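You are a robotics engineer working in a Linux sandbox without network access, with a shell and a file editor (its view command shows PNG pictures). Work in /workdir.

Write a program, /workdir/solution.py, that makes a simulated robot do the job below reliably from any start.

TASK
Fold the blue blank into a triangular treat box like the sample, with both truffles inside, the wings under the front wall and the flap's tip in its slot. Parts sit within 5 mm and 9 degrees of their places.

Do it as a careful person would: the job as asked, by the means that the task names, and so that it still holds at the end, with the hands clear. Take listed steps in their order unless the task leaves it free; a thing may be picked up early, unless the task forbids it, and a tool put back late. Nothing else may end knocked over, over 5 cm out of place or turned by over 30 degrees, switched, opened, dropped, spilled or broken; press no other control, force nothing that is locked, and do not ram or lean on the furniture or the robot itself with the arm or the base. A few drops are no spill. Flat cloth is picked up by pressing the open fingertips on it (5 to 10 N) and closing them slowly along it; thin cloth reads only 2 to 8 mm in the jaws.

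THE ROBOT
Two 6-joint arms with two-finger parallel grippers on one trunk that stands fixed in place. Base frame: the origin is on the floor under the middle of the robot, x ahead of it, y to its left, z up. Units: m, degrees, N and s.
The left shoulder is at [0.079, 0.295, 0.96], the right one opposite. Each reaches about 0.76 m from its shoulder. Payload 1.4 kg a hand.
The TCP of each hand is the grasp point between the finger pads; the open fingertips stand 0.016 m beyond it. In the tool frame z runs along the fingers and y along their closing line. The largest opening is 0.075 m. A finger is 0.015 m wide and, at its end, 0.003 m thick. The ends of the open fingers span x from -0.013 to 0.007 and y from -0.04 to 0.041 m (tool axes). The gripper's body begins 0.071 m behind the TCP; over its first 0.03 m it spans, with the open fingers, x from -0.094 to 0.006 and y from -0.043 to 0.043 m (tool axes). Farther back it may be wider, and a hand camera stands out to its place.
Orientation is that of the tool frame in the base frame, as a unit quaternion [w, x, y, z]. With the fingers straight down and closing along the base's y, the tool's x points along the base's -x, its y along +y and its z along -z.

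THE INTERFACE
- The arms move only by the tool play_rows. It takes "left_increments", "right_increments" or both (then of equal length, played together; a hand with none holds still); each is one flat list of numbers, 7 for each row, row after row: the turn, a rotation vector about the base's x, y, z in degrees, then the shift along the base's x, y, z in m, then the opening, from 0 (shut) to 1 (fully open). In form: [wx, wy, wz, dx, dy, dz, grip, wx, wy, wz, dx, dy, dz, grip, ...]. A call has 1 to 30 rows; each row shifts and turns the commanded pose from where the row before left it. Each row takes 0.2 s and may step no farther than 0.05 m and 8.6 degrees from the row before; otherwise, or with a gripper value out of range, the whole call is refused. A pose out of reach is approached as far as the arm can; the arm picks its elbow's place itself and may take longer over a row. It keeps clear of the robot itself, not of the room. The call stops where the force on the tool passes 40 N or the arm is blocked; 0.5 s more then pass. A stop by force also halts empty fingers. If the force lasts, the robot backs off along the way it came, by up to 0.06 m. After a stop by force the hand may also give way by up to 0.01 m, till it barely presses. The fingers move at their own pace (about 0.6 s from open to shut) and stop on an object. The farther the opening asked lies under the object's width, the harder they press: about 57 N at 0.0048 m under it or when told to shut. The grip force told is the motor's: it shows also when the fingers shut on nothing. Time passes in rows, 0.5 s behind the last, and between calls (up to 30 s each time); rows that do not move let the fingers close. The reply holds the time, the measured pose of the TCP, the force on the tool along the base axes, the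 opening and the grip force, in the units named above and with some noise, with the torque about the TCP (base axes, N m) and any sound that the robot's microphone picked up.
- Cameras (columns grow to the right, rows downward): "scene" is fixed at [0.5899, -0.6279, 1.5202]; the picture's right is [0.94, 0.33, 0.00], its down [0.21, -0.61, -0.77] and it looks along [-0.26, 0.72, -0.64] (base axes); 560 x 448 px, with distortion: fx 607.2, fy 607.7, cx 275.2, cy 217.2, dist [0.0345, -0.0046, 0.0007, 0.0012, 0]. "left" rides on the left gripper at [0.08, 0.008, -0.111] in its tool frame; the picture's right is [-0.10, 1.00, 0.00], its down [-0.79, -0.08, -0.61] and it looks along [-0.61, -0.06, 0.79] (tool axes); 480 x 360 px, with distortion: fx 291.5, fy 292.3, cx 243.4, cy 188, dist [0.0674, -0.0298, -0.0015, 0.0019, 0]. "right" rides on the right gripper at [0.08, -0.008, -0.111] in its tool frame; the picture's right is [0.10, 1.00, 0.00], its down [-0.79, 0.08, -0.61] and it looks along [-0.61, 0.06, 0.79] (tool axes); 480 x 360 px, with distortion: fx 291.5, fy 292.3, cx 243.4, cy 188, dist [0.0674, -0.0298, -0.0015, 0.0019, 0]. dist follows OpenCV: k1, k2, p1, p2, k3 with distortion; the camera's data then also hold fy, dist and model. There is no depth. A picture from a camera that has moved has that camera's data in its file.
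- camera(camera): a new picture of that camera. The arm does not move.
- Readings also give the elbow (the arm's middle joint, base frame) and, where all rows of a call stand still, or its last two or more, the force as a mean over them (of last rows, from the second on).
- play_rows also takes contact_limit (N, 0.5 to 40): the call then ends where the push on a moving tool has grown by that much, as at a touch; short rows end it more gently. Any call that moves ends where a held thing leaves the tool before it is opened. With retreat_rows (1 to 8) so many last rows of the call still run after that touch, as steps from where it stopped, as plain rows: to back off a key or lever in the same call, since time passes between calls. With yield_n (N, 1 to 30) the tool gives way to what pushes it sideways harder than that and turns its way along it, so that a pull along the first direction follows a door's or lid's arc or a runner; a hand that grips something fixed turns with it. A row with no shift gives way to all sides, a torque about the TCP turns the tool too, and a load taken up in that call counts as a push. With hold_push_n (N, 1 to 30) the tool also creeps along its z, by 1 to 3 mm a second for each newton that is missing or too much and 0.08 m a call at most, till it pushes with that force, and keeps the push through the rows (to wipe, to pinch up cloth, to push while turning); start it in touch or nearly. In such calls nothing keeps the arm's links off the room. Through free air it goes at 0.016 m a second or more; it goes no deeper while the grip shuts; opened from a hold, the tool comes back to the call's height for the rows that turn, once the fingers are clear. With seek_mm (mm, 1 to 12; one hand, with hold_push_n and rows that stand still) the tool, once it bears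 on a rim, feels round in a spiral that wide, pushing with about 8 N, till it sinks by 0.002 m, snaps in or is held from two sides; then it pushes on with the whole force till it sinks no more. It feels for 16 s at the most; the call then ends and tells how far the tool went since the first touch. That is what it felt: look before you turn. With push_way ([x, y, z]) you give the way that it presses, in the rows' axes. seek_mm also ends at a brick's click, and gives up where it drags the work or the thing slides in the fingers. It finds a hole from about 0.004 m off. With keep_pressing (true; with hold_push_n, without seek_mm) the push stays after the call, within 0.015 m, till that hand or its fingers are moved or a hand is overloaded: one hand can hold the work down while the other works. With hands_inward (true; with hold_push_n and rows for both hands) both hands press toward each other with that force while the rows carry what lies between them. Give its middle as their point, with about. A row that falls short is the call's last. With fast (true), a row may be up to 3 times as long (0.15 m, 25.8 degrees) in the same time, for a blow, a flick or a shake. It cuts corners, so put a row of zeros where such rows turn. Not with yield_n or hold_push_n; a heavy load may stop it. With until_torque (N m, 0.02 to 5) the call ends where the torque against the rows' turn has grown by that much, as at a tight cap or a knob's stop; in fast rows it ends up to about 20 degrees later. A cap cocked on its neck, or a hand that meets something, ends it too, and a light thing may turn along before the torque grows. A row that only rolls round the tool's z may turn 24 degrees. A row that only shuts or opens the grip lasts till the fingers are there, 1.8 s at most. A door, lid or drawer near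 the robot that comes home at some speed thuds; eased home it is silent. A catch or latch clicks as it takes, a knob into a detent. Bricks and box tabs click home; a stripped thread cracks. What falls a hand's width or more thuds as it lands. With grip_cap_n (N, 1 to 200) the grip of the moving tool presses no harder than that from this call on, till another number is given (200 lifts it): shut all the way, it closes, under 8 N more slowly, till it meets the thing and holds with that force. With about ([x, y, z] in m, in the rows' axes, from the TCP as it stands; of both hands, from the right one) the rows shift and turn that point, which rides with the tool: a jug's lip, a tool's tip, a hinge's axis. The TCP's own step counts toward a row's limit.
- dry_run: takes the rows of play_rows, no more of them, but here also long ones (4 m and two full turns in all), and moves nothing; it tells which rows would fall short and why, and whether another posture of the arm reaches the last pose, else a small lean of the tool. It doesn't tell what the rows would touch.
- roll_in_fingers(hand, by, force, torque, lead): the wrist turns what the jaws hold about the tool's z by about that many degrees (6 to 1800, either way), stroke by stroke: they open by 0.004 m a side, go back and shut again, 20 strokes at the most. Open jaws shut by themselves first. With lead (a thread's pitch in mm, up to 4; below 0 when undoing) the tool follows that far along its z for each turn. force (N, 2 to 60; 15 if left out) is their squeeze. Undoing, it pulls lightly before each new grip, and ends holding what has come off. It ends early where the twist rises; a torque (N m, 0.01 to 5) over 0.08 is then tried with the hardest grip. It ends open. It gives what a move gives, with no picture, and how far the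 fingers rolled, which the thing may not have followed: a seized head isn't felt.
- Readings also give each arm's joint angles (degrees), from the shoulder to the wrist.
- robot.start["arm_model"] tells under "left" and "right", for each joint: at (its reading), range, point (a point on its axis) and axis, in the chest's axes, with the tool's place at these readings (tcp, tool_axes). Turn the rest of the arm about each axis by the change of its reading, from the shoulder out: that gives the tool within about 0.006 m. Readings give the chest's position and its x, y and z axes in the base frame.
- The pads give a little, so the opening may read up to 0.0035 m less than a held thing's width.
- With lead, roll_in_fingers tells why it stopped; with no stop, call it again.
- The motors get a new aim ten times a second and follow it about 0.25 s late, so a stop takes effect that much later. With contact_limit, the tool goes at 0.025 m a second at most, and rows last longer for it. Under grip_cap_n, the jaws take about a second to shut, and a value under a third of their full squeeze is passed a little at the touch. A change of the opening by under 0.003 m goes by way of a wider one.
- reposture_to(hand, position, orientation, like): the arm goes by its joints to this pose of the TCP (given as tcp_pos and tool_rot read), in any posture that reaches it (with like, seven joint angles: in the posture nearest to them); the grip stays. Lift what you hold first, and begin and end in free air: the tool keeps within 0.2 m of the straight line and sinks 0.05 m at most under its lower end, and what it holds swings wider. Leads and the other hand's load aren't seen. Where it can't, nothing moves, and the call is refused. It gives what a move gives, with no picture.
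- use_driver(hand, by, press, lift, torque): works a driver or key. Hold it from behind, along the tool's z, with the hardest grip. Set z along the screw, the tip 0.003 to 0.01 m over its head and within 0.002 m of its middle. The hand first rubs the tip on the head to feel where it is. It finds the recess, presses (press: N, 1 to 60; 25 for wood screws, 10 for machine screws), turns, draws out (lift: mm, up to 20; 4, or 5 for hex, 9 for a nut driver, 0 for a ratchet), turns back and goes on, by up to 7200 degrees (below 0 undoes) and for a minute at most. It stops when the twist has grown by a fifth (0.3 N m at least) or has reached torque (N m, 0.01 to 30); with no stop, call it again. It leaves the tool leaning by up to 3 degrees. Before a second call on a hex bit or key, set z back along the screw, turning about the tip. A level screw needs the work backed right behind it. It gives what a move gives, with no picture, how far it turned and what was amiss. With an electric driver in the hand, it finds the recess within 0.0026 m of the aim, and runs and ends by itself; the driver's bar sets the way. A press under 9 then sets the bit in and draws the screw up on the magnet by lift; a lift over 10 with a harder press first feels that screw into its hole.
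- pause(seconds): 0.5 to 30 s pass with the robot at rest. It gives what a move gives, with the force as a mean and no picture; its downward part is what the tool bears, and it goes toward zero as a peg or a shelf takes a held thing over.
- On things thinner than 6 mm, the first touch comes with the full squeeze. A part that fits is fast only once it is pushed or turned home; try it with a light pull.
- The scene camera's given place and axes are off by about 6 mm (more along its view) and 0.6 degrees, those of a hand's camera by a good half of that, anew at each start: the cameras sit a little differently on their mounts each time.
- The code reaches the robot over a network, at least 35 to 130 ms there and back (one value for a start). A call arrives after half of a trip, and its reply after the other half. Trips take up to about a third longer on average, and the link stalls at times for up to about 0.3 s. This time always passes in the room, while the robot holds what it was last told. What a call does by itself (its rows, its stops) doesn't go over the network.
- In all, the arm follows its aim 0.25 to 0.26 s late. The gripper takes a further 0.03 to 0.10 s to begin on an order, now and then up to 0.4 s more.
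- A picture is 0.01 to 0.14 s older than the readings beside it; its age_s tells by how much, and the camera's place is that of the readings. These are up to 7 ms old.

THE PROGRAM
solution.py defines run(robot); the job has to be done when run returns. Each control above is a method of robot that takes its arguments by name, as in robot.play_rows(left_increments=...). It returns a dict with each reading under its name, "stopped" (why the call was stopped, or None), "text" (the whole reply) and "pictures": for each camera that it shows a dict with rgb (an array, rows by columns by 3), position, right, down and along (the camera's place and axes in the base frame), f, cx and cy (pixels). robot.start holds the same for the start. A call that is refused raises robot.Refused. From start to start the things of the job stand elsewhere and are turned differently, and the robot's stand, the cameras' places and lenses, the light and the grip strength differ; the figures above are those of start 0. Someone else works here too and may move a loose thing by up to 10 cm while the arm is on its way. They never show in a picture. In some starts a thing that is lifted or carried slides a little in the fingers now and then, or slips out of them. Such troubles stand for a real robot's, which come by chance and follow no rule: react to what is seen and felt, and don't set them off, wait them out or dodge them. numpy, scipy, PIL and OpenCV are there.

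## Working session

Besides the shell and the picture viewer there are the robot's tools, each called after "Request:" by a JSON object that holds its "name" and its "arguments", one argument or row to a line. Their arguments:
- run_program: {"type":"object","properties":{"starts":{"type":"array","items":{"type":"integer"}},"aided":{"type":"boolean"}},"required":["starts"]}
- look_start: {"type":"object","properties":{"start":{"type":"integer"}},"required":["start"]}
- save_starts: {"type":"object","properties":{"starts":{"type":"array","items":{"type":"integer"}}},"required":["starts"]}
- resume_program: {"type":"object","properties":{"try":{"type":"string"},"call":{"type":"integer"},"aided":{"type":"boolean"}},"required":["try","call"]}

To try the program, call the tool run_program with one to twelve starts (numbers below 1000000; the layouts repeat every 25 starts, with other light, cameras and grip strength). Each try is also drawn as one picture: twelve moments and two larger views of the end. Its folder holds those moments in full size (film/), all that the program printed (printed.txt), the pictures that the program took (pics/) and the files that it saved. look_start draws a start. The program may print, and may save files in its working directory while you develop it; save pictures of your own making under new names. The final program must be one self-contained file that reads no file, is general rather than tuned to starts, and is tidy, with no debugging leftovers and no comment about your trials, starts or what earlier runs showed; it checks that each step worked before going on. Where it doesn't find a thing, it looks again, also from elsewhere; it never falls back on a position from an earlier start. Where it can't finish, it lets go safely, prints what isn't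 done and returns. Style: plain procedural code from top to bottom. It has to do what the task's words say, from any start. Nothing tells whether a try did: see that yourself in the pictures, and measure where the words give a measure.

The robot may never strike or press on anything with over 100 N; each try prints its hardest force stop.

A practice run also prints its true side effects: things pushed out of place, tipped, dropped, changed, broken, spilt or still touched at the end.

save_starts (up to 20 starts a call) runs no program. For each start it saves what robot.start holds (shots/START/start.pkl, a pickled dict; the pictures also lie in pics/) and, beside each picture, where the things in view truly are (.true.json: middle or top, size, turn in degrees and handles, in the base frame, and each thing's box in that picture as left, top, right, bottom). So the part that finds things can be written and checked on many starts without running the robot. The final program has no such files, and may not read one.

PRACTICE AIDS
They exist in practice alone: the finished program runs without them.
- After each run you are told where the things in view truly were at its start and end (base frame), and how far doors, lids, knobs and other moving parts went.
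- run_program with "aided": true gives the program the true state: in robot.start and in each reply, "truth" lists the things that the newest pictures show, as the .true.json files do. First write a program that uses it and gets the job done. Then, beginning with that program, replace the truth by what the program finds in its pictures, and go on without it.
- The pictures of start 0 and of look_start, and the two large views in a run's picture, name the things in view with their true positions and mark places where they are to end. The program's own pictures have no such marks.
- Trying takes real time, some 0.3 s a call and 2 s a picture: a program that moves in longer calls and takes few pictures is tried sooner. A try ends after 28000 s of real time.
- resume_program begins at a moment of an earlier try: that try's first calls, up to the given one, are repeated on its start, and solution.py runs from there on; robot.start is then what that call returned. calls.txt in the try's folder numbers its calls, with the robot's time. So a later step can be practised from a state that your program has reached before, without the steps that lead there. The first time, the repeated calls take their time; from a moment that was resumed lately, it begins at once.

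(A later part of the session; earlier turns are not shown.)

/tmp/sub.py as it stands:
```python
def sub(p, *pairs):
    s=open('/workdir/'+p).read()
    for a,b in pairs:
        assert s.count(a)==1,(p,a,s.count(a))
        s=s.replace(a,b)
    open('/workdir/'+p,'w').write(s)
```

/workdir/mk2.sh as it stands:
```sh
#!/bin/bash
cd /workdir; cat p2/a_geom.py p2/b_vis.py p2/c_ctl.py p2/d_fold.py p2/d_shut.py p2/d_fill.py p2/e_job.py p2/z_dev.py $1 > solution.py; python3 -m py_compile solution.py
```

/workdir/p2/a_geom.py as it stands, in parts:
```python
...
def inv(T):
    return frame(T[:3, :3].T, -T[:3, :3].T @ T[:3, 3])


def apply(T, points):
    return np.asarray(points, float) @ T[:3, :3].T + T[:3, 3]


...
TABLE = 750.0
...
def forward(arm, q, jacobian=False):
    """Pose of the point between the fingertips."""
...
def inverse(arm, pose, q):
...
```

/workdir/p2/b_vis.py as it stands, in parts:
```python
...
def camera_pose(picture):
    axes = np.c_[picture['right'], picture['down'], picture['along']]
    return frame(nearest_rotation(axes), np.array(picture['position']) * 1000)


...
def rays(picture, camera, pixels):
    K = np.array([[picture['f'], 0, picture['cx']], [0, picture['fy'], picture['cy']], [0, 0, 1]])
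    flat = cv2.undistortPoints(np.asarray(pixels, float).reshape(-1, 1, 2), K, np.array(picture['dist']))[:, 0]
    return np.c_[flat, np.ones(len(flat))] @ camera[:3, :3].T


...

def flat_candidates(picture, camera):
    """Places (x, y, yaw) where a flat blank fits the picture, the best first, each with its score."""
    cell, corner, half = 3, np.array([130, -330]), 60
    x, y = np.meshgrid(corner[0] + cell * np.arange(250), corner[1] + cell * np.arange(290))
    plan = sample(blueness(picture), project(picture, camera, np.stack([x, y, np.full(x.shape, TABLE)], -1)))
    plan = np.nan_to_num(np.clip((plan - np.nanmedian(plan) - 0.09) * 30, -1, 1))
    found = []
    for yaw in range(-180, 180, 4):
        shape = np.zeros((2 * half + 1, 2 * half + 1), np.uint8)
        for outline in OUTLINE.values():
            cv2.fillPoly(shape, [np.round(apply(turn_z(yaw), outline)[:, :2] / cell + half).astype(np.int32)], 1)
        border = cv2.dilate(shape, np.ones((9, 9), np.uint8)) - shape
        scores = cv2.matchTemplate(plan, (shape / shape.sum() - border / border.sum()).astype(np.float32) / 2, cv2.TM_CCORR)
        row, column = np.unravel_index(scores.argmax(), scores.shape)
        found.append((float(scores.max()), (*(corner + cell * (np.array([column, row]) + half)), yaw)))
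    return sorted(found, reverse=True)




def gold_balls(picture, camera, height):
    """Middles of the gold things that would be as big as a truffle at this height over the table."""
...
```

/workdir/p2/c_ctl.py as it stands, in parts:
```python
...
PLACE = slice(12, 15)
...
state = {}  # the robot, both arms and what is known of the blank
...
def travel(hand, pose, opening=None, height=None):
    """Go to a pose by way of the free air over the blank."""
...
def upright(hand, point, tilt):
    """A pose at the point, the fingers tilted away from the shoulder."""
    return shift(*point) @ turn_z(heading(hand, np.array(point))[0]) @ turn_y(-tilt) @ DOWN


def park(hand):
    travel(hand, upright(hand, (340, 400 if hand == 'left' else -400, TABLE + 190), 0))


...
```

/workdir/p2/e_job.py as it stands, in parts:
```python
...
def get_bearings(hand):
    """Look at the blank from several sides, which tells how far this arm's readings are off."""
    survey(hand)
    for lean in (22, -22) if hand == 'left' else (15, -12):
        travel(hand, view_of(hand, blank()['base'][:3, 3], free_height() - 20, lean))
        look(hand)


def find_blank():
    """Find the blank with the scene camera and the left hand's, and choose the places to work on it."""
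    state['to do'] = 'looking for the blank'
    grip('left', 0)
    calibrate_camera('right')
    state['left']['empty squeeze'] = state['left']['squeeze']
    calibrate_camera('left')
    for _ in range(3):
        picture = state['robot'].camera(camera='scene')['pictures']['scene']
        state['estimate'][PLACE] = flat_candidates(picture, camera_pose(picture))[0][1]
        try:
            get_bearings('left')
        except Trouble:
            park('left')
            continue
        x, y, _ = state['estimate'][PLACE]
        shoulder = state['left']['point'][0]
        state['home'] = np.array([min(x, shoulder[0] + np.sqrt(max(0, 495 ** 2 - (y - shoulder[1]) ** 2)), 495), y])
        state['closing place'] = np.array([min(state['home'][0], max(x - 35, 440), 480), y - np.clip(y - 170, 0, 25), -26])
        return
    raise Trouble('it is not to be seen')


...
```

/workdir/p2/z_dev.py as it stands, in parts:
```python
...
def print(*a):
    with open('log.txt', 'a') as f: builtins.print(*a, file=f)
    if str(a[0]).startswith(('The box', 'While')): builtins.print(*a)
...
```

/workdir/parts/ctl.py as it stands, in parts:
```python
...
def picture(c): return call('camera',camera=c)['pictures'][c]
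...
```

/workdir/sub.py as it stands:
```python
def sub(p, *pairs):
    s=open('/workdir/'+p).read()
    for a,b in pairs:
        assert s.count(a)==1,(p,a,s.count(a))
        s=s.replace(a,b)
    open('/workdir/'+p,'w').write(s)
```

```bash
cd /workdir && cat p2/d_fill.py && grep -n -A60 'CHECKPOINT back' runs/096_start137/log.txt | head -80
```

```text
# ---------------------------------------------------------------- the truffles, with the right hand

TRUFFLE = 25
MIDDLE = 10  # of a truffle, over what it lies on
DISH_FLOOR = 4


def clearance(pose, opening, points):
    """How far the nearest of the points is from the fingers and the gripper's body."""
    x, y, z = apply(inv(pose), points).T
    y = np.abs(y) - opening / 2
    fingers_gap = np.max([z, x - 2 - np.minimum(6, -0.3 * z), 0.81 * (0.73 * z - 7 - x), -y, 0.95 * (y - 3 + 0.33 * z)], 0)
    return np.minimum(fingers_gap, np.max([86 + z, np.abs(x) - 100, y + opening / 2 - 43], 0)).min()


def surface_of(truffles):
    ring = [(*polar(TRUFFLE / 2, angle), z) for angle in range(0, 360, 30) for z in (0, 8)]
    return np.reshape(truffles, (-1, 1, 3)) + ring


def around_truffle(middle, tilt, lean, roll, opening, floor):
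    """The pose around a truffle, raised if the fingertips would come lower than floor, and by how much."""
    pose = upright('right', middle, 0) @ inv(DOWN) @ turn_x(lean) @ turn_y(-tilt) @ DOWN @ turn_z(roll) @ shift(2.5, 0, 5.5)
    ends = [(x, y * (opening / 2 + 3), 0) for x in (-7, 2) for y in (-1, 1)]
    raised = max(0, TABLE + floor - apply(pose, ends)[:, 2].min())
    return shift(z=raised) @ pose, raised


def hand_turns(point):
    """Tilts, leans and rolls of the right hand, as upright as its reach allows."""
    least = choose('right', lambda tilt: [upright('right', point, tilt)], range(4, 50, 4), 'the truffle')
    return [(tilt, lean, roll) for tilt in (least, least + 5) for lean in (0, 12, -12) for roll in range(-105, 106, 15)]


def truffles_in_view(picture, floor):
    return gold_balls(picture, tip_pose('right') @ state['right']['mount'], floor + MIDDLE)


def is_inside(spot):
    """Whether a point, given in the blank's frame, is over the base."""
    return (np.abs(spot[:2]) < (48, 33)).all()


def loose_truffles(near, radius, floor=DISH_FLOOR):
    """The truffles that the right hand's camera shows outside the box and near a point, the nearest first."""
    seen = truffles_in_view(state['robot'].camera(camera='right')['pictures']['right'], floor)
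    seen = [t for t in seen if not is_inside(apply(inv(blank()['base']), t)) and np.linalg.norm((t - near)[:2]) < radius]
    return sorted(seen, key=lambda t: np.linalg.norm(t - near))


def count_truffles():
    """Look into the box. A truffle that was put in and shows neither there nor beside it lies under a wing."""
    survey('right', 0 if holds_truffle() else FULL_OPENING)
    seen = [apply(inv(blank()['base']), t) for t in truffles_in_view(state['right']['picture'], CARD)]
    seen = [t for t in seen if np.linalg.norm(t) < 125]
    hidden = sorted(state['inside'], key=lambda t: min([np.linalg.norm(t - other) for other in seen], default=0))[len(seen):]
    state['inside'] = [t for t in seen if is_inside(t)] + hidden
    print('   inside', state['inside'], len(hidden))


def find_truffle():
    """Look over the table to the right of the box, and then round it."""
    for offset in ((-25, -240), (-25, -140), (40, -300), (-25, -370), (0, -40), (80, -160), (0, 100)):
        spot = np.array([*(state['home'] + offset), TABLE])
        travel('right', view_of('right', spot, free_height()), FULL_OPENING)
        found = loose_truffles(spot, 130)
        if found:
            return found
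    raise Trouble('no truffle is to be seen')


def pick_truffle():
    """Take a truffle gently, from where the camera last shows it; one that has strayed, after feeling what it lies on."""
    def around(turn):
        return around_truffle(truffle, *turn, opening, floor + 2.5)

    def worth(turn):
        pose, raised = around(turn)
        return min(7, clearance(pose, opening, obstacles)) - 2 * raised - abs(turn[2]) / 60
    opening, floor = TRUFFLE + 14, DISH_FLOOR
    truffle, *others = found = find_truffle()
    untouched = state.setdefault('untouched', found)
    state['untouched'] = [t for t in untouched if np.linalg.norm(t - truffle) > 20]
    obstacles = np.vstack([rim_points(blank()), *surface_of(others)])
    turn = choose('right', lambda t: [around(t)[0]], sorted(hand_turns(truffle), key=worth)[::-1], 'the truffle')
    travel('right', shift(z=50) @ around(turn)[0], opening)
    for height in (24, 0) if len(untouched) > len(state['untouched']) else (24, -12, 0):
        seen = loose_truffles(truffle, 20, floor)
        print('   truffle', truffle, seen, turn, floor, [np.array(t['centre']) * 1000 for n, t in DEV['truth'].items() if n.startswith('gold')])
        if not seen:
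            raise Trouble('the truffle is not where it was')
        truffle = seen[0]
        pose = around(turn)[0]
        move('right', shift(z=24) @ pose, shift(z=height) @ pose, step=10 if height >= 0 else 4)
        if height < 0:
            floor += tip_pose('right')[2, 3] - pose[2, 3] + 3
            st('felt', 'right')
            move('right', shift(z=24) @ pose, step=10)
        settle('right', 1.5)
    st('around', 'right', cam='right')
    state['taken from'] = pose
    grip('right', 0, still=8)
    st('gripped', 'right', cam='right')
    move('right', shift(z=30) @ pose, step=10)
    if not holds_truffle():
        raise Trouble('the truffle is not in the fingers')


def holds_truffle():
    return state['right']['opening'] == 0 and abs(state['right']['width'] - TRUFFLE + 3) < 6


def way_into_box():
    """The choice of spot and hand turn, and the function that gives the poses from above the box down to that spot."""
    def poses(option):
        (u, v), turn = option
        return [around_truffle(apply(base(), (u * share, v, MIDDLE + 2 + z)), *turn, opening, 3)[0]
                for share, z in ((0.3, 50), (0.5, 25), (1, 0))]

    def worth(option):
        path = poses(option)
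        middles = [apply(pose, (-2.5, 0, -5.5)) for pose in path]
        room = [clearance(pose, opening, obstacles) for pose in path]
        room += [np.linalg.norm(obstacles - middle, axis=1).min() - TRUFFLE / 2 + 3 for middle in middles]
        room += [np.linalg.norm(other[:2] - option[0]) - TRUFFLE + 6 for other in state['inside']]
        return min(8, *room) - (middles[-1][2] - TABLE) / 2

    def base():
        return panel_frames(state['estimate'][PLACE], ())['base']
    opening, obstacles = TRUFFLE + 6, np.vstack([rim_points(blank()), *apply(base(), surface_of(state['inside']))])
    options = [((u, v), turn) for turn in hand_turns(base()[:3, 3]) for u in (-21, -15, -10, 15, 21) for v in (-8, -2)]
    option = choose('right', poses, sorted(options, key=worth)[::-1], 'the box')
    print('   into', option, worth(option))
    return lambda: poses(option)


def fill():
    """Bring one more truffle into the box."""
    poses = way_into_box()
    if not holds_truffle():
        pick_truffle()
    aim('right', lambda: shift(z=30) @ poses()[0], 0, 80)
    move('right', *poses()[:2], step=12)
    settle('right', 1.5)
    if not holds_truffle():
        raise Trouble('the truffle has slipped out')
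    st('over', 'right', cam='right')
    regardless(lambda: move('right', poses()[2], step=8))
    state['inside'].append(apply(inv(blank()['base']) @ poses()[2], (-2.5, 0, -5.5)))
    st('down', 'right', cam='right')
    grip('right', TRUFFLE + 7.5)
    st('released', 'right', cam='right')
    move('right', *poses()[1::-1], step=12, still=0)
    may_have_moved(12, 8)
    may_have_bent('front', *ENDS)


174:CHECKPOINT back 496
175-   into ((-10, -2), (40, 12, 75)) -3.6048808354289577
176-   truffle [549.7 -59.4 764. ] [array([548. , -62.5, 764. ])] (25, 0, 0) 4 [array([557., -45., 764.]), array([530., -94., 764.])]
177-   truffle [548.  -62.5 764. ] [array([546.9, -60.9, 764. ])] (25, 0, 0) 4 [array([557., -45., 764.]), array([530., -94., 764.])]
178-  around 512 w 39.0 f 0.1 F [ 5.4  2.4 -1.5] tip [ 177.4 -171.3   11.1] T 473 181 -28 
179-  gripped 514 w 0.0 f 27.5 F [ 5.4  2.8 -2.8] tip [ 178.7 -168.7   15.1] T 473 181 -28 
180-putting the truffles in: the truffle is not in the fingers
181-Lr 520 True 134/143 b3.5  j [-1.   5.1 -0.3] [475 170 -29] T 473 181 -28  
182-   inside [] 0
183-   into ((-10, -8), (36, 12, 75)) -2.1686014014665034
184-   truffle [557.3 -58.6 764. ] [array([558. , -57.4, 764. ])] (25, 0, 0) 4 [array([567., -42., 764.]), array([530., -94., 764.])]
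185-   truffle [558.  -57.4 764. ] [array([557.7, -55.6, 764. ])] (25, 0, 0) 4 [array([567., -42., 764.]), array([530., -94., 764.])]
186-  felt 531 w 38.8 f 0.1 F [1.2 0.  2.3] tip [ 186.7 -148.3   12.7] 
187-   truffle [557.7 -55.6 764. ] [array([549.1, -61.8, 771.7])] (25, 0, 0) 11.69492708888015 [array([567., -42., 764.]), array([530., -94., 764.])]
188-  around 543 w 38.8 f 0.1 F [-3.2 -1.7 -0.2] tip [ 176.5 -164.5   16.8] T 473 181 -28 
189-  gripped 545 w 0.0 f 15.3 F [-5.9 -2.6  0. ] tip [ 176.9 -164.4   16.9] T 473 181 -28 
190-putting the truffles in: the truffle is not in the fingers
191-Lr 551 True 166/173 b2.0  j [-1.1 -0.4  0.9] [477 171 -30] T 473 181 -28  
192-   inside [] 0
193-   into ((-10, -8), (36, 12, 75)) -2.3993760312216637
194-   truffle [ 526.3 -104.3  764. ] [array([ 524.7, -108.4,  764. ])] (17, 0, 0) 4 [array([567., -42., 764.]), array([530., -94., 764.])]
195-   truffle [ 524.7 -108.4  764. ] [array([ 524.3, -107.9,  764. ])] (17, 0, 0) 4 [array([567., -42., 764.]), array([530., -94., 764.])]
196-  around 566 w 38.8 f 0.0 F [-6.4 -3.5  0.1] tip [ 178.  -219.5    7.2] T 473 181 -28 
197-  gripped 568 w 24.4 f 3.5 F [-5.4 -2.2 -0.4] tip [ 178.7 -219.8    7.6] T 473 181 -28 
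198-Lr 571 True 147/159 b2.7  j [ 4.3 -3.2  0.8] [478 176 -29] T 473 181 -28  
199-  over 574 w 24.4 f 3.7 F [ 0.3 -0.9  2.3] tip [-7.3 -5.6 32.1] T 473 181 -28 
200-  down 576 w 24.4 f 4.0 F [ 1.3 -0.2  1.8] tip [-13.8  -5.2  16.4] T 473 181 -28 
201-  released 578 w 32.4 f 0.1 F [2.1 0.  2.6] tip [-13.9  -5.6  14.5] T 473 181 -28 
202-Lr 581 True 163/173 b1.5  j [-2.   0.5 -1.7] [479 174 -29] T 473 181 -28  
203-   inside [array([-12.6,   2.8,  11.5])] 0
204-   into ((15, -8), (40, 0, -105)) -5.675679627652568
205-   truffle [560.5 -56.2 764. ] [array([562.4, -58.2, 764. ])] (25, 0, 0) 4 [array([567., -42., 764.]), array([465., 192., 761.])]
206-   truffle [562.4 -58.2 764. ] [array([561.8, -59.2, 764. ])] (25, 0, 0) 4 [array([567., -42., 764.]), array([465., 192., 761.])]
207-  felt 592 w 39.0 f 0.0 F [-0.3  0.3  2.5] tip [ 187.7 -160.5    2.6] 
208-   truffle [561.8 -59.2 764. ] [array([563.6, -58.3, 761.7])] (25, 0, 0) 1.6752727528839841 [array([567., -42., 764.]), array([465., 192., 761.])]
209-  around 599 w 39.0 f 0.0 F [ 0.7 -0.3  1.9] tip [ 186.4 -161.2    5.2] T 473 181 -28 
210-  gripped 601 w 24.4 f 6.2 F [-0.1  0.5  3.4] tip [ 186.  -161.5    4.7] T 473 181 -28 
211-Lr 605 True 116/125 b2.1  j [-0.4  0.8 -0.7] [477 172 -29] T 473 181 -28  
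212-  over 609 w 24.4 f 6.1 F [ 1.4  1.4 -1.8] tip [ 9.5 -4.5 32.6] T 473 181 -28 
213-  down 611 w 24.4 f 5.3 F [-5.5 -6.2  2.4] tip [19.5 -5.9 13.7] T 472 181 -28 Lwing=77
214-  released 613 w 32.2 f 0.1 F [-6.4 -6.8  2.3] tip [19.8 -5.6 13.8] T 472 181 -28 
215-Lr 616 True 169/177 b1.9  j [-0.4  1.   1.3] [479 172 -29] T 472 181 -28  
216-   inside [array([16.6,  0.8, 11.5]), array([-13.8,   3.1,  11.5])] 0
217-CHECKPOINT filled 616
218-Ll 619 True 186/187 b6.3  j [4.8 0.3 0.5] [476 174 -29] T 472 181 -28  
219-Lr 622 True 148/157 b1.3  j [ 1.5  0.2 -0.5] [476 174 -29] T 472 181 -28  
220-Lr 626 True 144/149 b1.5  j [-0.1  0.7  0.3] [476 174 -29] T 472 181 -28  
221-Ll 629 True 93/94 b1.8  j [-1.   0.2 -0. ] [476 174 -29] T 472 181 -28  
222-  before 637 w 0.0 f 43.6 F [3.2 0.8 0.3] tip [84.2  0.5 75.3] T 472 181 -28 
223-  pushed L [10.9  1.2 90.6] [ 8.9  0.  96.2] R [57.1 -0.  16. ] 639 w 75.0 f 0.0 F [-4.5 -5.8  1.5] tip [59.9  4.7 15.8] T 477 183 -29 front=33 back=87 flap=1
224-  pushed L [-1.8  3.6 64.5] [-3.6  0.  69.9] R [47.3 -0.  26.4] 641 w 75.0 f 0.0 F [-5.4 -5.5  1.3] tip [48.   3.2 28.4] T 478 187 -29 t3 front=46 back=101
225-  pushed L [-7.8  0.4 52.4] [-7.7  0.  44.4] R [23.9 -0.  30.9] 643 w 75.0 f 0.0 F [-5.9 -6.7  2.3] tip [20.6  5.6 40.2] T 485 196 -28 front=61 back=121
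226-  pushed L [-8.4 -2.6 47.6] [-11.1   0.   34.3] R [ 0.4 -0.  26.7] 645 w 75.0 f 0.1 F [-3.7 -5.5  1. ] tip [-5.3  6.2 35.9] T 485 193 -29 front=86
227-  pushed L [-22.   -1.3  41.2] [-17.4   0.   31.6] R [-10.   -0.   23.2] 647 w 75.0 f 0.0 F [-6.  -8.   2.6] tip [-18.    5.4  35.1] T 477 178 -29 front=120 Rwing=88 Lwing=88
228-  spread 649 w 57.8 f 0.2 F [8.7 4.3 0. ] tip [-39.3  -1.5  57.1] T 477 177 -29 flap=27
229-  flap 651 w 34.2 f 0.7 F [6.2 3.2 2.5] tip [-40.8  -1.9  49.3] T 476 176 -28 flap=82
230-  home 653 w 30.4 f 0.6 F [5.8 3.6 3.1] tip [-32.8  -2.9  45. ] T 477 178 -29 front=119 flap=111 Rwing=87 Lwing=86
231-  home 655 w 26.4 f 0.8 F [1.8 2.1 6.4] tip [-32.5  -3.1  43.6] T 478 179 -29 flap=117
232-   !! 656 heard: click
233-  home 657 w 23.8 f 8.6 F [-2.2  1.2  5.8] tip [-32.4  -3.5  43.5] T 478 178 -29 front=121 flap=121 Rwing=88 Lwing=88
234-  home 658 w 23.8 f 8.6 F [-2.2  1.2  5.8] tip [-32.4  -3.5  43.5] T 478 178 -29 
```

```bash
cd /workdir && cat p2/d_shut.py
```

```text
# ---------------------------------------------------------------- closing the box, with both hands
# The right hand's two fingertips push the front, the left hand pushes the back against them.

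RIDGE = 72.2  # from the back's crease
PROP = 36  # where the left hand's lower finger bears on the back
BRACE = 2.5  # N with which the hands hold the walls shut


def polar(length, angle):
    return length * np.array([cos(angle), sin(angle)])


def at_front(angle, overlap, tilt, beyond=0):
    """The right hand's pose whose two open fingers hold the front at this angle, reaching overlap below its edge."""
    x, z = polar(LENGTH['front'], angle) - polar(overlap, max(126 - tilt, angle)) + polar(CARD / 2, angle - 90)
    return crease('front') @ shift(x - beyond, 0, z) @ turn_z(180) @ turn_y(-tilt) @ DOWN @ shift(x=7)


def at_back(angle, height, lean, tilt, beyond=0, bend=0, opening=0):
    """The left hand's pose, leaning outward, whose lower finger holds the back at this angle, height from its crease."""
    face = max(107 - lean, angle + bend)
    end = polar(RIDGE, angle) + polar(LENGTH['flap'], angle + bend)
    off_face = polar(CARD / 2 + 3 * max(0, sin(180 - lean - face)), face - 90)
    x, z = end - polar(RIDGE + LENGTH['flap'] - height, face) + off_face - polar(opening / 2, -lean)
    return fingers(crease('back'), x - beyond, 0, z, -lean, tilt, outward(crease('back')))


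def sweep_back(deepest=108):
    """The right hand pins the base while the left bends the raised back over with its shut fingers."""
    def pin():
        return blank()['base'] @ shift(0, -20, 0.5) @ turn_z(90) @ turn_y(-43) @ DOWN

    def under(angle, tilts, beyond=0):
        height, lean, tilt = (np.interp(angle, (24, 64), ends) for ends in ((104, 62), (34, 60), tilts))
        return at_back(angle, height, lean, tilt, beyond)

    def before():
        return under(angle_of('back'), tilts, -12)
    rest = rest_angle(deepest)
    tilts = choose('left', lambda t: [under(20, t, -12), under(rest - 8, t, -25), under(64, t), under(deepest, t)],
                   [(first, last) for first in TILTS for last in TILTS if last >= first], 'the back')
    aim('right', lambda: shift(z=90) @ pin() @ shift(z=-40), 30)
    move('right', pin() @ shift(z=-50), pin() @ shift(z=-8), opening=0, step=12)
    settle('right', 1.5)
    move('right', pin(), press=9)
    st('pinned', 'right', cam='right')
    aim('left', lambda: shift(z=45) @ before(), 30)
    move('left', shift(z=25) @ before(), before(), opening=0, step=10)
    settle('left', 1.5)
    st('before', cam='left', name='back')
    move('left', *[under(a, tilts) for a in np.linspace(angle_of('back'), deepest, 16)], still=3)
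    st('swept', cam='left', name='back')
    move('left', *[under(a, tilts) for a in np.linspace(deepest, rest - 8, 10)], under(rest - 8, tilts, -25), still=0)
    move('left', eased('left', shift(z=50) @ tip_pose('left', 'aim')), still=0)
    expect('back', rest, 6)
    move('right', pin() @ shift(z=-10), pin() @ shift(z=-70))
    may_have_moved(8, 4)


def flap_sweep(first, last):
    """Lean and opening with which the left hand's upper finger holds the flap at angles from first to last."""
    keys = []
    for angle in np.linspace(first, last, 25):
        x, z = polar(RIDGE - PROP, 120) + polar(22, 120 + angle) + polar(CARD / 2, 30 + angle) - polar(CARD / 2, 30)
        keys.append((angle, np.degrees(np.arctan2(z, -x)), np.hypot(x, z)))
    return np.array(keys)


def wall_stages():
    """The stages of shutting the walls.

    Each holds the front's angle, the right hand's overlap, the back's angle, where the left hand bears on it,
    that hand's lean, the flap's give and the push. Low walls are pushed by their top edges, which cannot lift
    the blank. If the flap is bent, the front goes in ahead of it."""
    front, back = angle_of('front'), angle_of('back')
    overlap = min(27, LENGTH['front'] * sin(front) - 13)
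    if angle_of('flap') < 12:
        stages = [(front, overlap, back, 96, 8, 0, 0), (max(front, 38), overlap, 86, 96, 12, 6, 0),
                  (max(front, 50), overlap, 95, 70, 50, 0, 0.4), (72, 27, 102, 45, 60, 0, 0.9),
                  (100, 27, 110, PROP, 60, 0, 1.5)]
    else:
        stages = [(front, overlap, back, 50, 60, 0, 0), (75, 27, back, 50, 60, 0, 0.4),
                  (95, 27, 88, 45, 60, 0, 0.9), (112, 27, 104, PROP, 60, 0, 1.5)]
    return np.array(stages + [(120, 27, 120, PROP, 60, 0, BRACE)])


def shut_walls():
    """Both hands push the walls shut against each other; gives the left hand's tilt."""
    def left(tilt):
        return at_back(*stages[0, 2:5], tilt, -8 - stages[0, 4] / 4)

    def right(tilt):
        return at_front(*stages[0, :2], tilt, -8)
    stages = wall_stages()
    tilt = choose('left', lambda t: [shift(z=45) @ left(t), left(t), at_back(100, PROP, 60, t),
                                     at_back(120, PROP, 25, t, opening=32)], TILTS, 'the back')
    slant = choose('right', lambda t: [right(t), at_front(120, 27, t, 3)], (42, 45), 'the front')
    aim('right', lambda: shift(z=105) @ right(slant), FULL_OPENING)
    move('right', shift(z=40) @ right(slant), shift(z=10) @ right(slant), step=12)
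    aim('left', lambda: shift(z=45) @ left(tilt) @ shift(z=8 - stages[0, 4]), 30)
    move('left', shift(z=30) @ left(tilt), left(tilt), opening=0, step=10)
    settle('left', 1.5)
    move('right', right(slant), step=5)
    settle('right', 1.5)
    st('before', cam='left', name='back')
    across, risen = blank()['base'][:3, 1], 0
    for first, last in zip(stages, stages[1:]):
        rows = {hand: [] for hand in HANDS}
        for front, overlap, *back, bend, push in np.linspace(first, last, 7)[1:]:
            rows['right'] += plan('right', [at_front(front, overlap + risen, slant)], push=push * across, step=30, turn=8)
            rows['left'] += plan('left', [at_back(*back, tilt, bend=bend)], push=-push * across, step=30, turn=8)
        play(rows, still=0)
        risen = np.clip(tip_pose('right')[2, 3] - tip_pose('right', 'aim')[2, 3], 0, 15)
        st('pushed L %s %s R %s' % (where('left', 'back'), (inv(crease('back')) @ tip_pose('left', 'aim'))[:3, 3], (inv(crease('front')) @ tip_pose('right', 'aim'))[:3, 3]), 'right', cam='right', name='front')
    expect('front', rest_angle(120), 15)
    expect('back', rest_angle(130), 15)
    state['doubt']['flap'] = 30
    return tilt


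def shut_flap(tilt):
    """The left hand opens along the back, turns its upper finger over the ridge and shuts till the tip clicks."""
    def turn_to(leans, widths, still, push=BRACE):
        poses = [at_back(120, PROP, lean, tilt, opening=width) for lean, width in zip(leans, widths)]
        move('left', *poses, opening=widths, push=-push * blank()['base'][:3, 1], still=still, cap=8)
    keys = flap_sweep(0, 120)
    turn_to([63] * 7 + [60, 55, 50, 45], np.minimum(np.arange(1, 12) / 7, 1) * keys[0, 2], 2)
    st('spread', cam='right', name='back')
    widths = np.arange(keys[0, 2], 33, -JAW_STEP)[1:]
    state['sounds'] = ''
    turn_to(np.interp(widths, keys[::-1, 2], keys[::-1, 1]), widths, 3)
    st('flap', cam='right', name='back')
    for width in np.arange(widths[-1], 16, -JAW_STEP)[1:]:
        regardless(lambda: 'click' in state['sounds'] or turn_to([18], [width], 3, BRACE / 2))
        st('home', cam='right', name='back')
    if 'click' in state['sounds']:
        expect_latched()
    may_have_moved(15, 8)
    regardless(lambda: play({'left': plan('left', [at_back(120, PROP, 25, tilt, opening=50)], 50),
                             'right': plan('right', [tip_pose('right', 'aim')])}))
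    back_off('left', 60)
    back_off('right', 40)


def press_ends():
    """Both hands push the ends inward against each other, with the sides of their shut fingers."""
    def at_end(hand, angle, lean, tilt, side):
        x, z = polar(36, angle) + polar(3.5, angle - 90)
        return fingers(crease(hand + ' end'), x, 0, z, -lean, tilt, side)

    def beside(hand, *hold):
        return shift(*clear[hand] * crease(hand + ' end')[:3, 0]) @ at_end(hand, 90, *hold)
    clear = {hand: LENGTH['left end'] * max(0, cos(angle_of(hand + ' end'))) + 12 for hand in HANDS}
    angle = 94 if is_latched() else 100
    options = {'left': [(22, 0, -1), (22, 12, -1), (22, 25, -1), (22, 25, 1), (22, 35, 1)],
               'right': [(lean, tilt, 1) for lean in (22, 17, 12) for tilt in (35, 40, 45, 50, 55)]}
    holds = {hand: choose(hand, lambda hold: [shift(z=35) @ beside(hand, *hold), at_end(hand, angle, *hold)],
                          options[hand], 'the %s end' % hand) for hand in HANDS}
    print('   holds', holds)
    for hand in HANDS[::-1]:
        aim(hand, lambda: shift(z=35) @ beside(hand, *holds[hand]), 30)
        move(hand, beside(hand, *holds[hand]), opening=0, step=10)
        settle(hand, 1.5)
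        st('beside', hand, cam=hand, name=hand + ' end')
    goals = {hand: at_end(hand, angle, *holds[hand]) for hand in HANDS}
    for _ in range(2):
        play({hand: plan(hand, [goals[hand]], step=3) for hand in HANDS}, 4)
        st('pressed %s' % where('left', 'left end'), 'right', cam='right', name='right end')
        for hand in HANDS:
            outside = crease(hand + ' end')[:3, 0]
            short = np.clip(outside @ gap(goals[hand], tip_pose(hand))[:3], 0, 10)
            goals[hand] = shift(*-short * outside) @ goals[hand]
    for name in ENDS:
        expect(name, 92, 10)
    may_have_moved(12, 8)
    play({hand: plan(hand, [beside(hand, *holds[hand]), shift(z=35) @ beside(hand, *holds[hand])], step=8) for hand in HANDS})
```

```bash
cd /workdir && ls runs/096_start137/pics | sed -n '1,400p' | grep -E '^5(0|1|2|3|4)' | grep png; cat pic.py; python3 pic.py 096_start137 3 1 507 509 512 514 531 543
```

```text
501_left.png
507_left.png
509_left.png
513_left.png
515_left.png
519_right.png
521_right.png
523_right.png
525_right.png
527_right.png
533_right.png
535_left.png
538_left.png
540_left.png
547_left.png
import sys,glob,cv2,numpy as np
# pic.py run cols scale call...
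run=sorted(glob.glob('runs/'+sys.argv[1]+'*'))[-1]
f=[x for x in sorted(glob.glob(run+'/pics/*.png'),key=lambda x:int(x.split('/')[-1].split('_')[0])) if '/000_' not in x]
calls=[int(l.split()[0]) for l in open(run+'/calls.txt') if l.strip().endswith('camera')]
m=dict(zip(calls[::-1],f[::-1]))
cols=int(sys.argv[2]); sc=float(sys.argv[3]); W,H=int(480*sc),int(360*sc); ims=[]
for c in map(int,sys.argv[4:]):
    im=cv2.resize(cv2.imread(m[c]),(W,H),interpolation=cv2.INTER_CUBIC if sc>1 else cv2.INTER_AREA)
    cv2.putText(im,str(c),(3,14),0,0.5,(0,255,255),1); ims.append(im)
while len(ims)%cols: ims.append(ims[0]*0)
cv2.imwrite('a.png',np.vstack([np.hstack(ims[i:i+cols]) for i in range(0,len(ims),cols)]))Traceback (most recent call last):
  File "/workdir/pic.py", line 9, in <module>
    im=cv2.resize(cv2.imread(m[c]),(W,H),interpolation=cv2.INTER_CUBIC if sc>1 else cv2.INTER_AREA)
                             ~^^^
KeyError: 507
```

```bash
cd /workdir && grep camera runs/096_start137/calls.txt | awk '$1>495 && $1<570 {printf "%s ", $1}'; python3 pic.py 096_start137 3 1 513 515 533 544 546 567 2>&1 | tail -1
```

```text
496 499 501 506 512 514 520 522 524 530 537 543 545 551 553 555 561 566 568 KeyError: 513
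```

```bash
cd /workdir && python3 pic.py 096_start137 3 1 506 512 514 537 543 566
```

```text
(no output)
```

View /workdir/a.png

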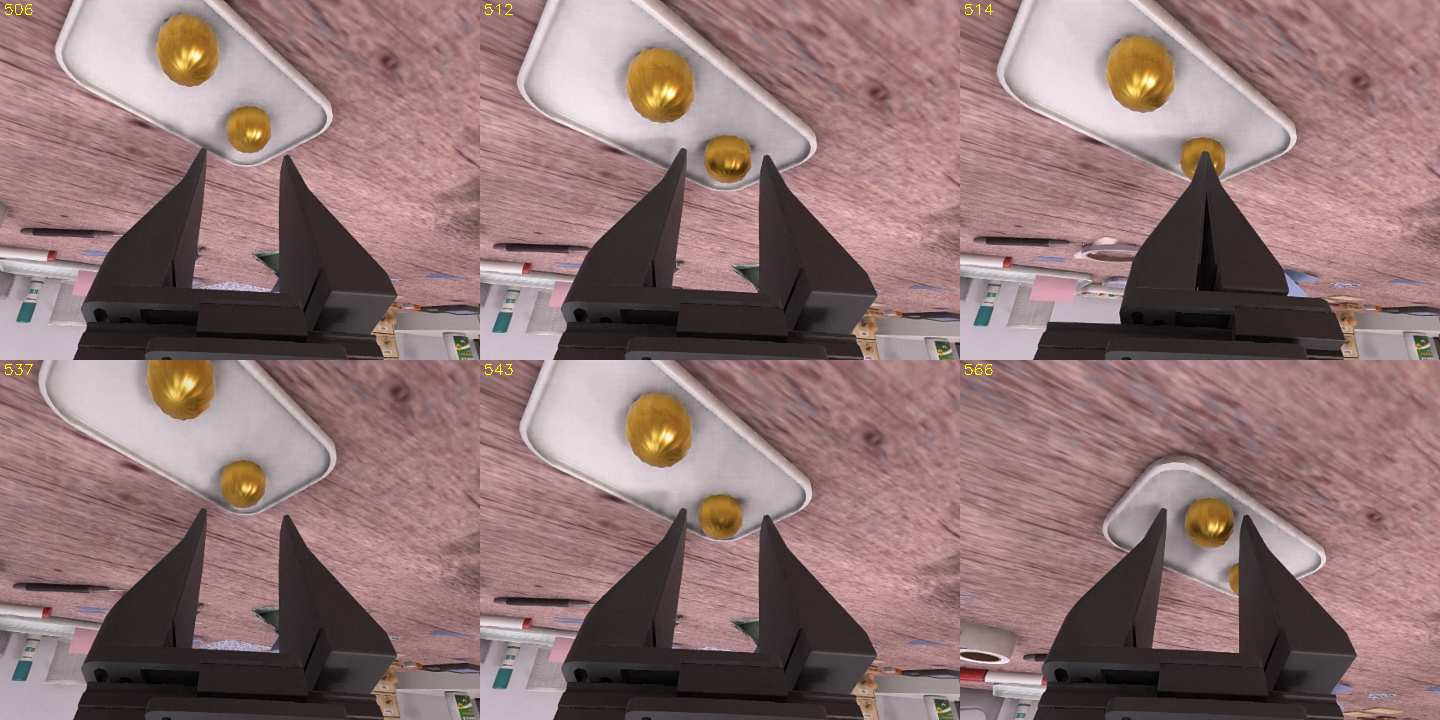

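```bash
cd /workdir && cat > t24.py <<'EOF'
import glob, json, re, cv2, numpy as np, os, pickle, gzip
from PIL import Image
exec(open('p2/a_geom.py').read()); exec(open('p2/b_vis.py').read())
def load(p):
    d = json.load(open(p[:-4] + '.json')); d['rgb'] = np.array(Image.open(p).convert('RGB')); return d
def sizes(picture, camera):
    rgb = cv2.GaussianBlur(picture['rgb'].astype(np.float32), (0, 0), 0.7)
    gold = (rgb[..., 1] - rgb[..., 2]) / (rgb.sum(2) + 30)
    mask = cv2.morphologyEx((gold > 0.11).astype(np.uint8), cv2.MORPH_CLOSE, np.ones((3, 3), np.uint8))
    out = []
    for c in cv2.findContours(mask, cv2.RETR_EXTERNAL, cv2.CHAIN_APPROX_NONE)[0]:
        if cv2.contourArea(c) < 600: continue
        c = c[:, 0].astype(float)
        if c.min() < 2 or c[:, 0].max() > 477: continue
        d = rays(picture, camera, c); d /= np.linalg.norm(d, axis=1)[:, None]
        a = d.mean(0); a /= np.linalg.norm(a); u = np.cross(a, [0, 0, 1]); u /= np.linalg.norm(u); v = np.cross(u, a)
        P = np.c_[d @ u, d @ v] / (d @ a)[:, None]
        area = cv2.contourArea((P * 1000).astype(np.float32)) / 1e6
        out.append((a, np.ptp(P[:, 0]), np.ptp(P[:, 1]), area, c.mean(0)))
    return out
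for run in sorted(glob.glob('runs/09[56]_*')):
    log = open(run + '/log.txt').read()
    f=[x for x in sorted(glob.glob(run+'/pics/*.png'),key=lambda x:int(x.split('/')[-1].split('_')[0])) if '/000_' not in x]
    calls=[int(l.split()[0]) for l in open(run+'/calls.txt') if l.strip().endswith('camera')]
    m=dict(zip(calls[::-1],f[::-1]))
    for a, z, w, z2 in re.findall(r'around (\d+) w 3\S+ f \S+ F \[.*?\] tip \[.* (\S+?) *\] .*\n  gripped \d+ w (\S+) .* (\S+?) *\] ', log):
        a = int(a); prev = max(c for c in calls if c < a); s = ''
        looks = sorted(int(x[-7:-4]) for x in glob.glob(run + '/look_*.pkl')); k = min(l for l in looks if l > a)
        hand, before, _, _ = pickle.load(gzip.open(run + '/look_%03d.pkl' % k)); arm = before['right']
        for c in (prev, a):
            pic = load(m[c]); q = inverse(arm, camera_pose(pic) @ inv(arm['mount_read']), arm['q'])
            tip = forward(arm, q + np.radians(before['estimate'][6:12])); cam = tip @ arm['mount']
            ss = sizes(pic, cam)
            if not ss: s += ' | none'; continue
            ax, wd, ht, area, px = min(ss, key=lambda t: np.linalg.norm(t[4] - (240, 150)))
            dist = (764 - cam[2, 3]) / ax[2]
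            s += ' | el %.0f d %.0f w %.1f h %.1f r %.1f' % (np.degrees(np.arcsin(-ax[2])), dist, wd * dist, ht * dist, 2 * np.sqrt(area / np.pi) * dist)
            if c == a: s += ' in tool %s' % np.round(apply(inv(tip), cam[:3, 3] + ax * 25 / wd), 0)
        print(run[-3:], z, w, s)
EOF
python3 t24.py
```

```text
116 8.7 24.2  | el 54 d 164 w 23.2 h 24.2 r 23.4 | el 49 d 143 w 23.5 h 23.7 r 23.4 in tool [-5.  0.  3.]
116 4.3 24.2  | el 54 d 164 w 23.6 h 24.1 r 23.4 | el 49 d 137 w 23.7 h 23.9 r 23.5 in tool [ 1.  0. -3.]
117 9.1 24.5  | el 53 d 162 w 23.0 h 24.1 r 23.2 | el 48 d 144 w 23.1 h 23.9 r 23.3 in tool [-6.  2.  6.]
117 7.7 24.2  | el 53 d 163 w 22.6 h 23.6 r 23.1 | el 48 d 143 w 22.6 h 23.4 r 23.0 in tool [-9.  1.  7.]
118 7.7 24.6  | el 54 d 172 w 23.8 h 24.4 r 23.5 | el 48 d 152 w 23.9 h 24.2 r 23.6 in tool [-5.  2.  0.]
118 6.6 24.6  | el 53 d 172 w 23.3 h 24.0 r 23.5 | el 48 d 151 w 23.4 h 23.8 r 23.6 in tool [-8.  1.  2.]
119 7.2 24.3  | el 53 d 168 w 22.9 h 24.0 r 23.3 | el 46 d 151 w 23.5 h 23.9 r 23.5 in tool [-10.   2.   3.]
119 8.9 24.3  | el 52 d 171 w 22.8 h 24.1 r 23.4 | el 47 d 151 w 23.2 h 23.6 r 23.3 in tool [-8.  0.  6.]
120 8.5 24.2  | el 52 d 168 w 23.4 h 24.1 r 23.5 | el 48 d 147 w 23.7 h 23.5 r 23.4 in tool [-2. -0.  2.]
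120 7.2 24.1  | el 52 d 170 w 23.2 h 23.9 r 23.4 | el 47 d 150 w 23.1 h 23.4 r 23.1 in tool [-9.  3.  5.]
121 8.3 24.6  | el 53 d 162 w 23.5 h 24.0 r 23.5 | el 49 d 140 w 23.0 h 23.7 r 23.4 in tool [-6.  1.  6.]
121 8.4 24.3  | el 54 d 160 w 22.7 h 24.1 r 23.2 | el 48 d 142 w 22.8 h 23.5 r 23.2 in tool [-9.  1.  7.]
122 5.5 24.3  | el 51 d 159 w 22.9 h 24.0 r 23.3 | el 45 d 140 w 22.7 h 23.6 r 23.2 in tool [-11.   1.   4.]
122 9.9 23.5  | el 50 d 159 w 23.0 h 23.9 r 23.2 | el 45 d 142 w 22.8 h 23.2 r 23.1 in tool [-8. -1.  8.]
122 9.8 23.5  | el 50 d 161 w 22.8 h 23.8 r 23.1 | el 45 d 142 w 22.7 h 23.1 r 22.9 in tool [-8.  2.  8.]
122 5.4 24.0  | el 50 d 159 w 23.0 h 24.0 r 23.2 | el 44 d 138 w 22.6 h 23.0 r 22.8 in tool [-8.  1.  4.]
123 7.9 24.1  | el 53 d 168 w 22.7 h 23.3 r 22.9 | el 48 d 147 w 22.7 h 23.0 r 22.8 in tool [-8.  2.  7.]
123 0.7 24.4  | el 42 d 164 w 22.3 h 23.3 r 22.8 | el 36 d 137 w 22.1 h 22.4 r 22.2 in tool [-5.  1. -0.]
124 7.3 24.5  | el 54 d 158 w 22.9 h 23.7 r 23.2 | el 48 d 139 w 22.9 h 23.1 r 23.2 in tool [-9.  2.  6.]
124 6.9 24.5  | el 50 d 158 w 23.4 h 23.8 r 23.3 | el 44 d 139 w 23.3 h 23.7 r 23.2 in tool [-8.  1.  3.]
125 8.8 24.1  | el 53 d 167 w 23.8 h 24.4 r 23.7 | el 47 d 147 w 23.6 h 23.9 r 23.7 in tool [-6.  1.  3.]
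125 8. 24.3  | el 53 d 165 w 24.0 h 24.0 r 23.6 | el 48 d 145 w 23.8 h 24.1 r 23.7 in tool [-3. -1.  1.]
126 8.7 24.2  | el 52 d 165 w 22.9 h 23.0 r 23.0 | el 47 d 146 w 23.0 h 23.3 r 22.9 in tool [-8.  0.  6.]
126 9. 24.2  | el 53 d 165 w 23.5 h 23.6 r 23.2 | el 47 d 148 w 23.4 h 23.3 r 23.1 in tool [-9. -0.  5.]
128 8.8 24.3  | el 53 d 163 w 23.1 h 23.9 r 23.3 | el 48 d 144 w 23.5 h 23.5 r 23.1 in tool [-5. -1.  3.]
128 9.8 24.3  | el 53 d 163 w 23.2 h 23.8 r 23.1 | el 48 d 143 w 22.5 h 23.3 r 23.0 in tool [-6.  2. 10.]
129 8.1 24.3  | el 55 d 162 w 23.3 h 24.2 r 23.3 | el 49 d 143 w 23.4 h 23.7 r 23.3 in tool [-8.  2.  4.]
129 8. 23.9  | el 55 d 160 w 23.1 h 24.0 r 23.3 | el 49 d 141 w 23.1 h 23.8 r 23.3 in tool [-7.  2.  5.]
130 11.8 24.5  | el 56 d 165 w 23.0 h 23.7 r 23.3 | el 53 d 147 w 23.2 h 24.0 r 23.5 in tool [-8. -2.  8.]
130 8.5 24.1  | el 52 d 162 w 23.1 h 23.7 r 23.2 | el 47 d 143 w 23.0 h 23.3 r 23.1 in tool [-7.  3.  6.]
131 7. 24.4  | el 53 d 168 w 23.8 h 23.9 r 23.7 | el 47 d 148 w 23.4 h 23.8 r 23.7 in tool [-8.  1.  2.]
131 5.6 24.6  | el 53 d 168 w 23.8 h 23.9 r 23.6 | el 47 d 149 w 24.0 h 23.9 r 23.7 in tool [-9. -1. -2.]
133 8.6 24.5  | el 54 d 161 w 22.8 h 23.7 r 22.9 | el 48 d 143 w 23.0 h 23.3 r 22.8 in tool [-8.  0.  7.]
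133 8.7 24.2  | el 53 d 161 w 22.7 h 23.8 r 23.0 | el 49 d 142 w 22.5 h 23.2 r 22.8 in tool [-10.   2.   9.]
134 7.1 24.5  | el 54 d 169 w 23.4 h 24.5 r 23.6 | el 48 d 149 w 23.6 h 24.4 r 23.6 in tool [-10.  -1.   3.]
134 7.5 24.1  | el 54 d 168 w 23.3 h 23.9 r 23.5 | el 48 d 147 w 23.2 h 24.0 r 23.5 in tool [-8.  1.  4.]
135 8.4 24.3  | el 54 d 168 w 22.9 h 23.8 r 23.0 | el 48 d 148 w 22.7 h 23.6 r 23.1 in tool [-9.  1.  8.]
135 7.4 24.3  | el 47 d 167 w 21.8 h 22.8 r 22.7 | el 40 d 147 w 21.7 h 22.4 r 22.5 in tool [-12.   3.  13.]
136 7.9 24.1  | el 54 d 163 w 23.2 h 23.7 r 23.3 | el 48 d 144 w 22.6 h 23.9 r 23.4 in tool [-10.   3.   7.]
136 1.6 24.3  | el 54 d 163 w 23.5 h 24.0 r 23.6 | el 48 d 136 w 24.1 h 24.0 r 23.5 in tool [-1.  2. -8.]
137 11.1 0.0  | el 39 d 162 w 22.8 h 22.8 r 23.0 | el 33 d 149 w 22.4 h 22.3 r 22.8 in tool [-9.  3. 13.]
137 16.8 0.0  | el 40 d 160 w 23.1 h 22.9 r 22.9 | el 34 d 157 w 22.6 h 21.9 r 22.4 in tool [-13.  -1.  21.]
137 7.2 24.4  | el 46 d 165 w 23.3 h 23.9 r 23.5 | el 40 d 145 w 22.8 h 23.2 r 23.1 in tool [-8.  3.  6.]
137 5.2 24.4  | el 39 d 162 w 22.3 h 22.7 r 22.7 | el 33 d 139 w 21.9 h 21.7 r 21.9 in tool [-7.  1.  6.]
```

```bash
cd /workdir && python3 - <<'EOF'
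from sub import sub
sub('p2/b_vis.py',
('''def flat_candidates(picture, camera):
    """Places (x, y, yaw) where a flat blank fits the picture, the best first, each with its score."""
    cell, corner, half = 3, np.array([130, -330]), 60
''','''def flat_blank(picture):
    """How well a flat blank fits the picture at best (1: wholly), and at which place (x, y, yaw)."""
    camera, cell, corner, half = camera_pose(picture), 3, np.array([130, -330]), 60
'''),
('''    return sorted(found, reverse=True)




def gold''','''    return max(found)


def gold'''))
sub('p2/e_job.py',
('''def find_blank():
''','''def spot_blank():
    """The blank's place in the scene camera's picture; the left arm moves about while it may be hiding it."""
    found = []
    for x, y in ((340, 400), (330, 210), (300, 20), (240, 480)):
        travel('left', upright('left', (x, y, TABLE + 220), 0))
        found.append(flat_blank(state['robot'].camera(camera='scene')['pictures']['scene']))
        print('   spot', found[-1])
        if found[-1][0] > 0.75:
            break
    return max(found)[1]


def find_blank():
'''),
('''        picture = state['robot'].camera(camera='scene')['pictures']['scene']
        state['estimate'][PLACE] = flat_candidates(picture, camera_pose(picture))[0][1]
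        try:
            get_bearings('left')
        except Trouble:
            park('left')
            continue
''','''        try:
            state['estimate'][PLACE] = spot_blank()
            get_bearings('left')
        except Trouble:
            continue
'''))
EOF
grep -n flat_candidates p2/* mock*.py rp.py; cat > e42.py <<'EOF'
def fold_box():
    find_blank()
    for x, y in ((330, 210), (300, 20), (240, 480), (340, 400)):
        travel('left', upright('left', (x, y, TABLE + 220), 0))
        print('   spot', (x, y), flat_blank(state['robot'].camera(camera='scene')['pictures']['scene']))
EOF
./mk2.sh e42.py
```

```text
(no output)
```

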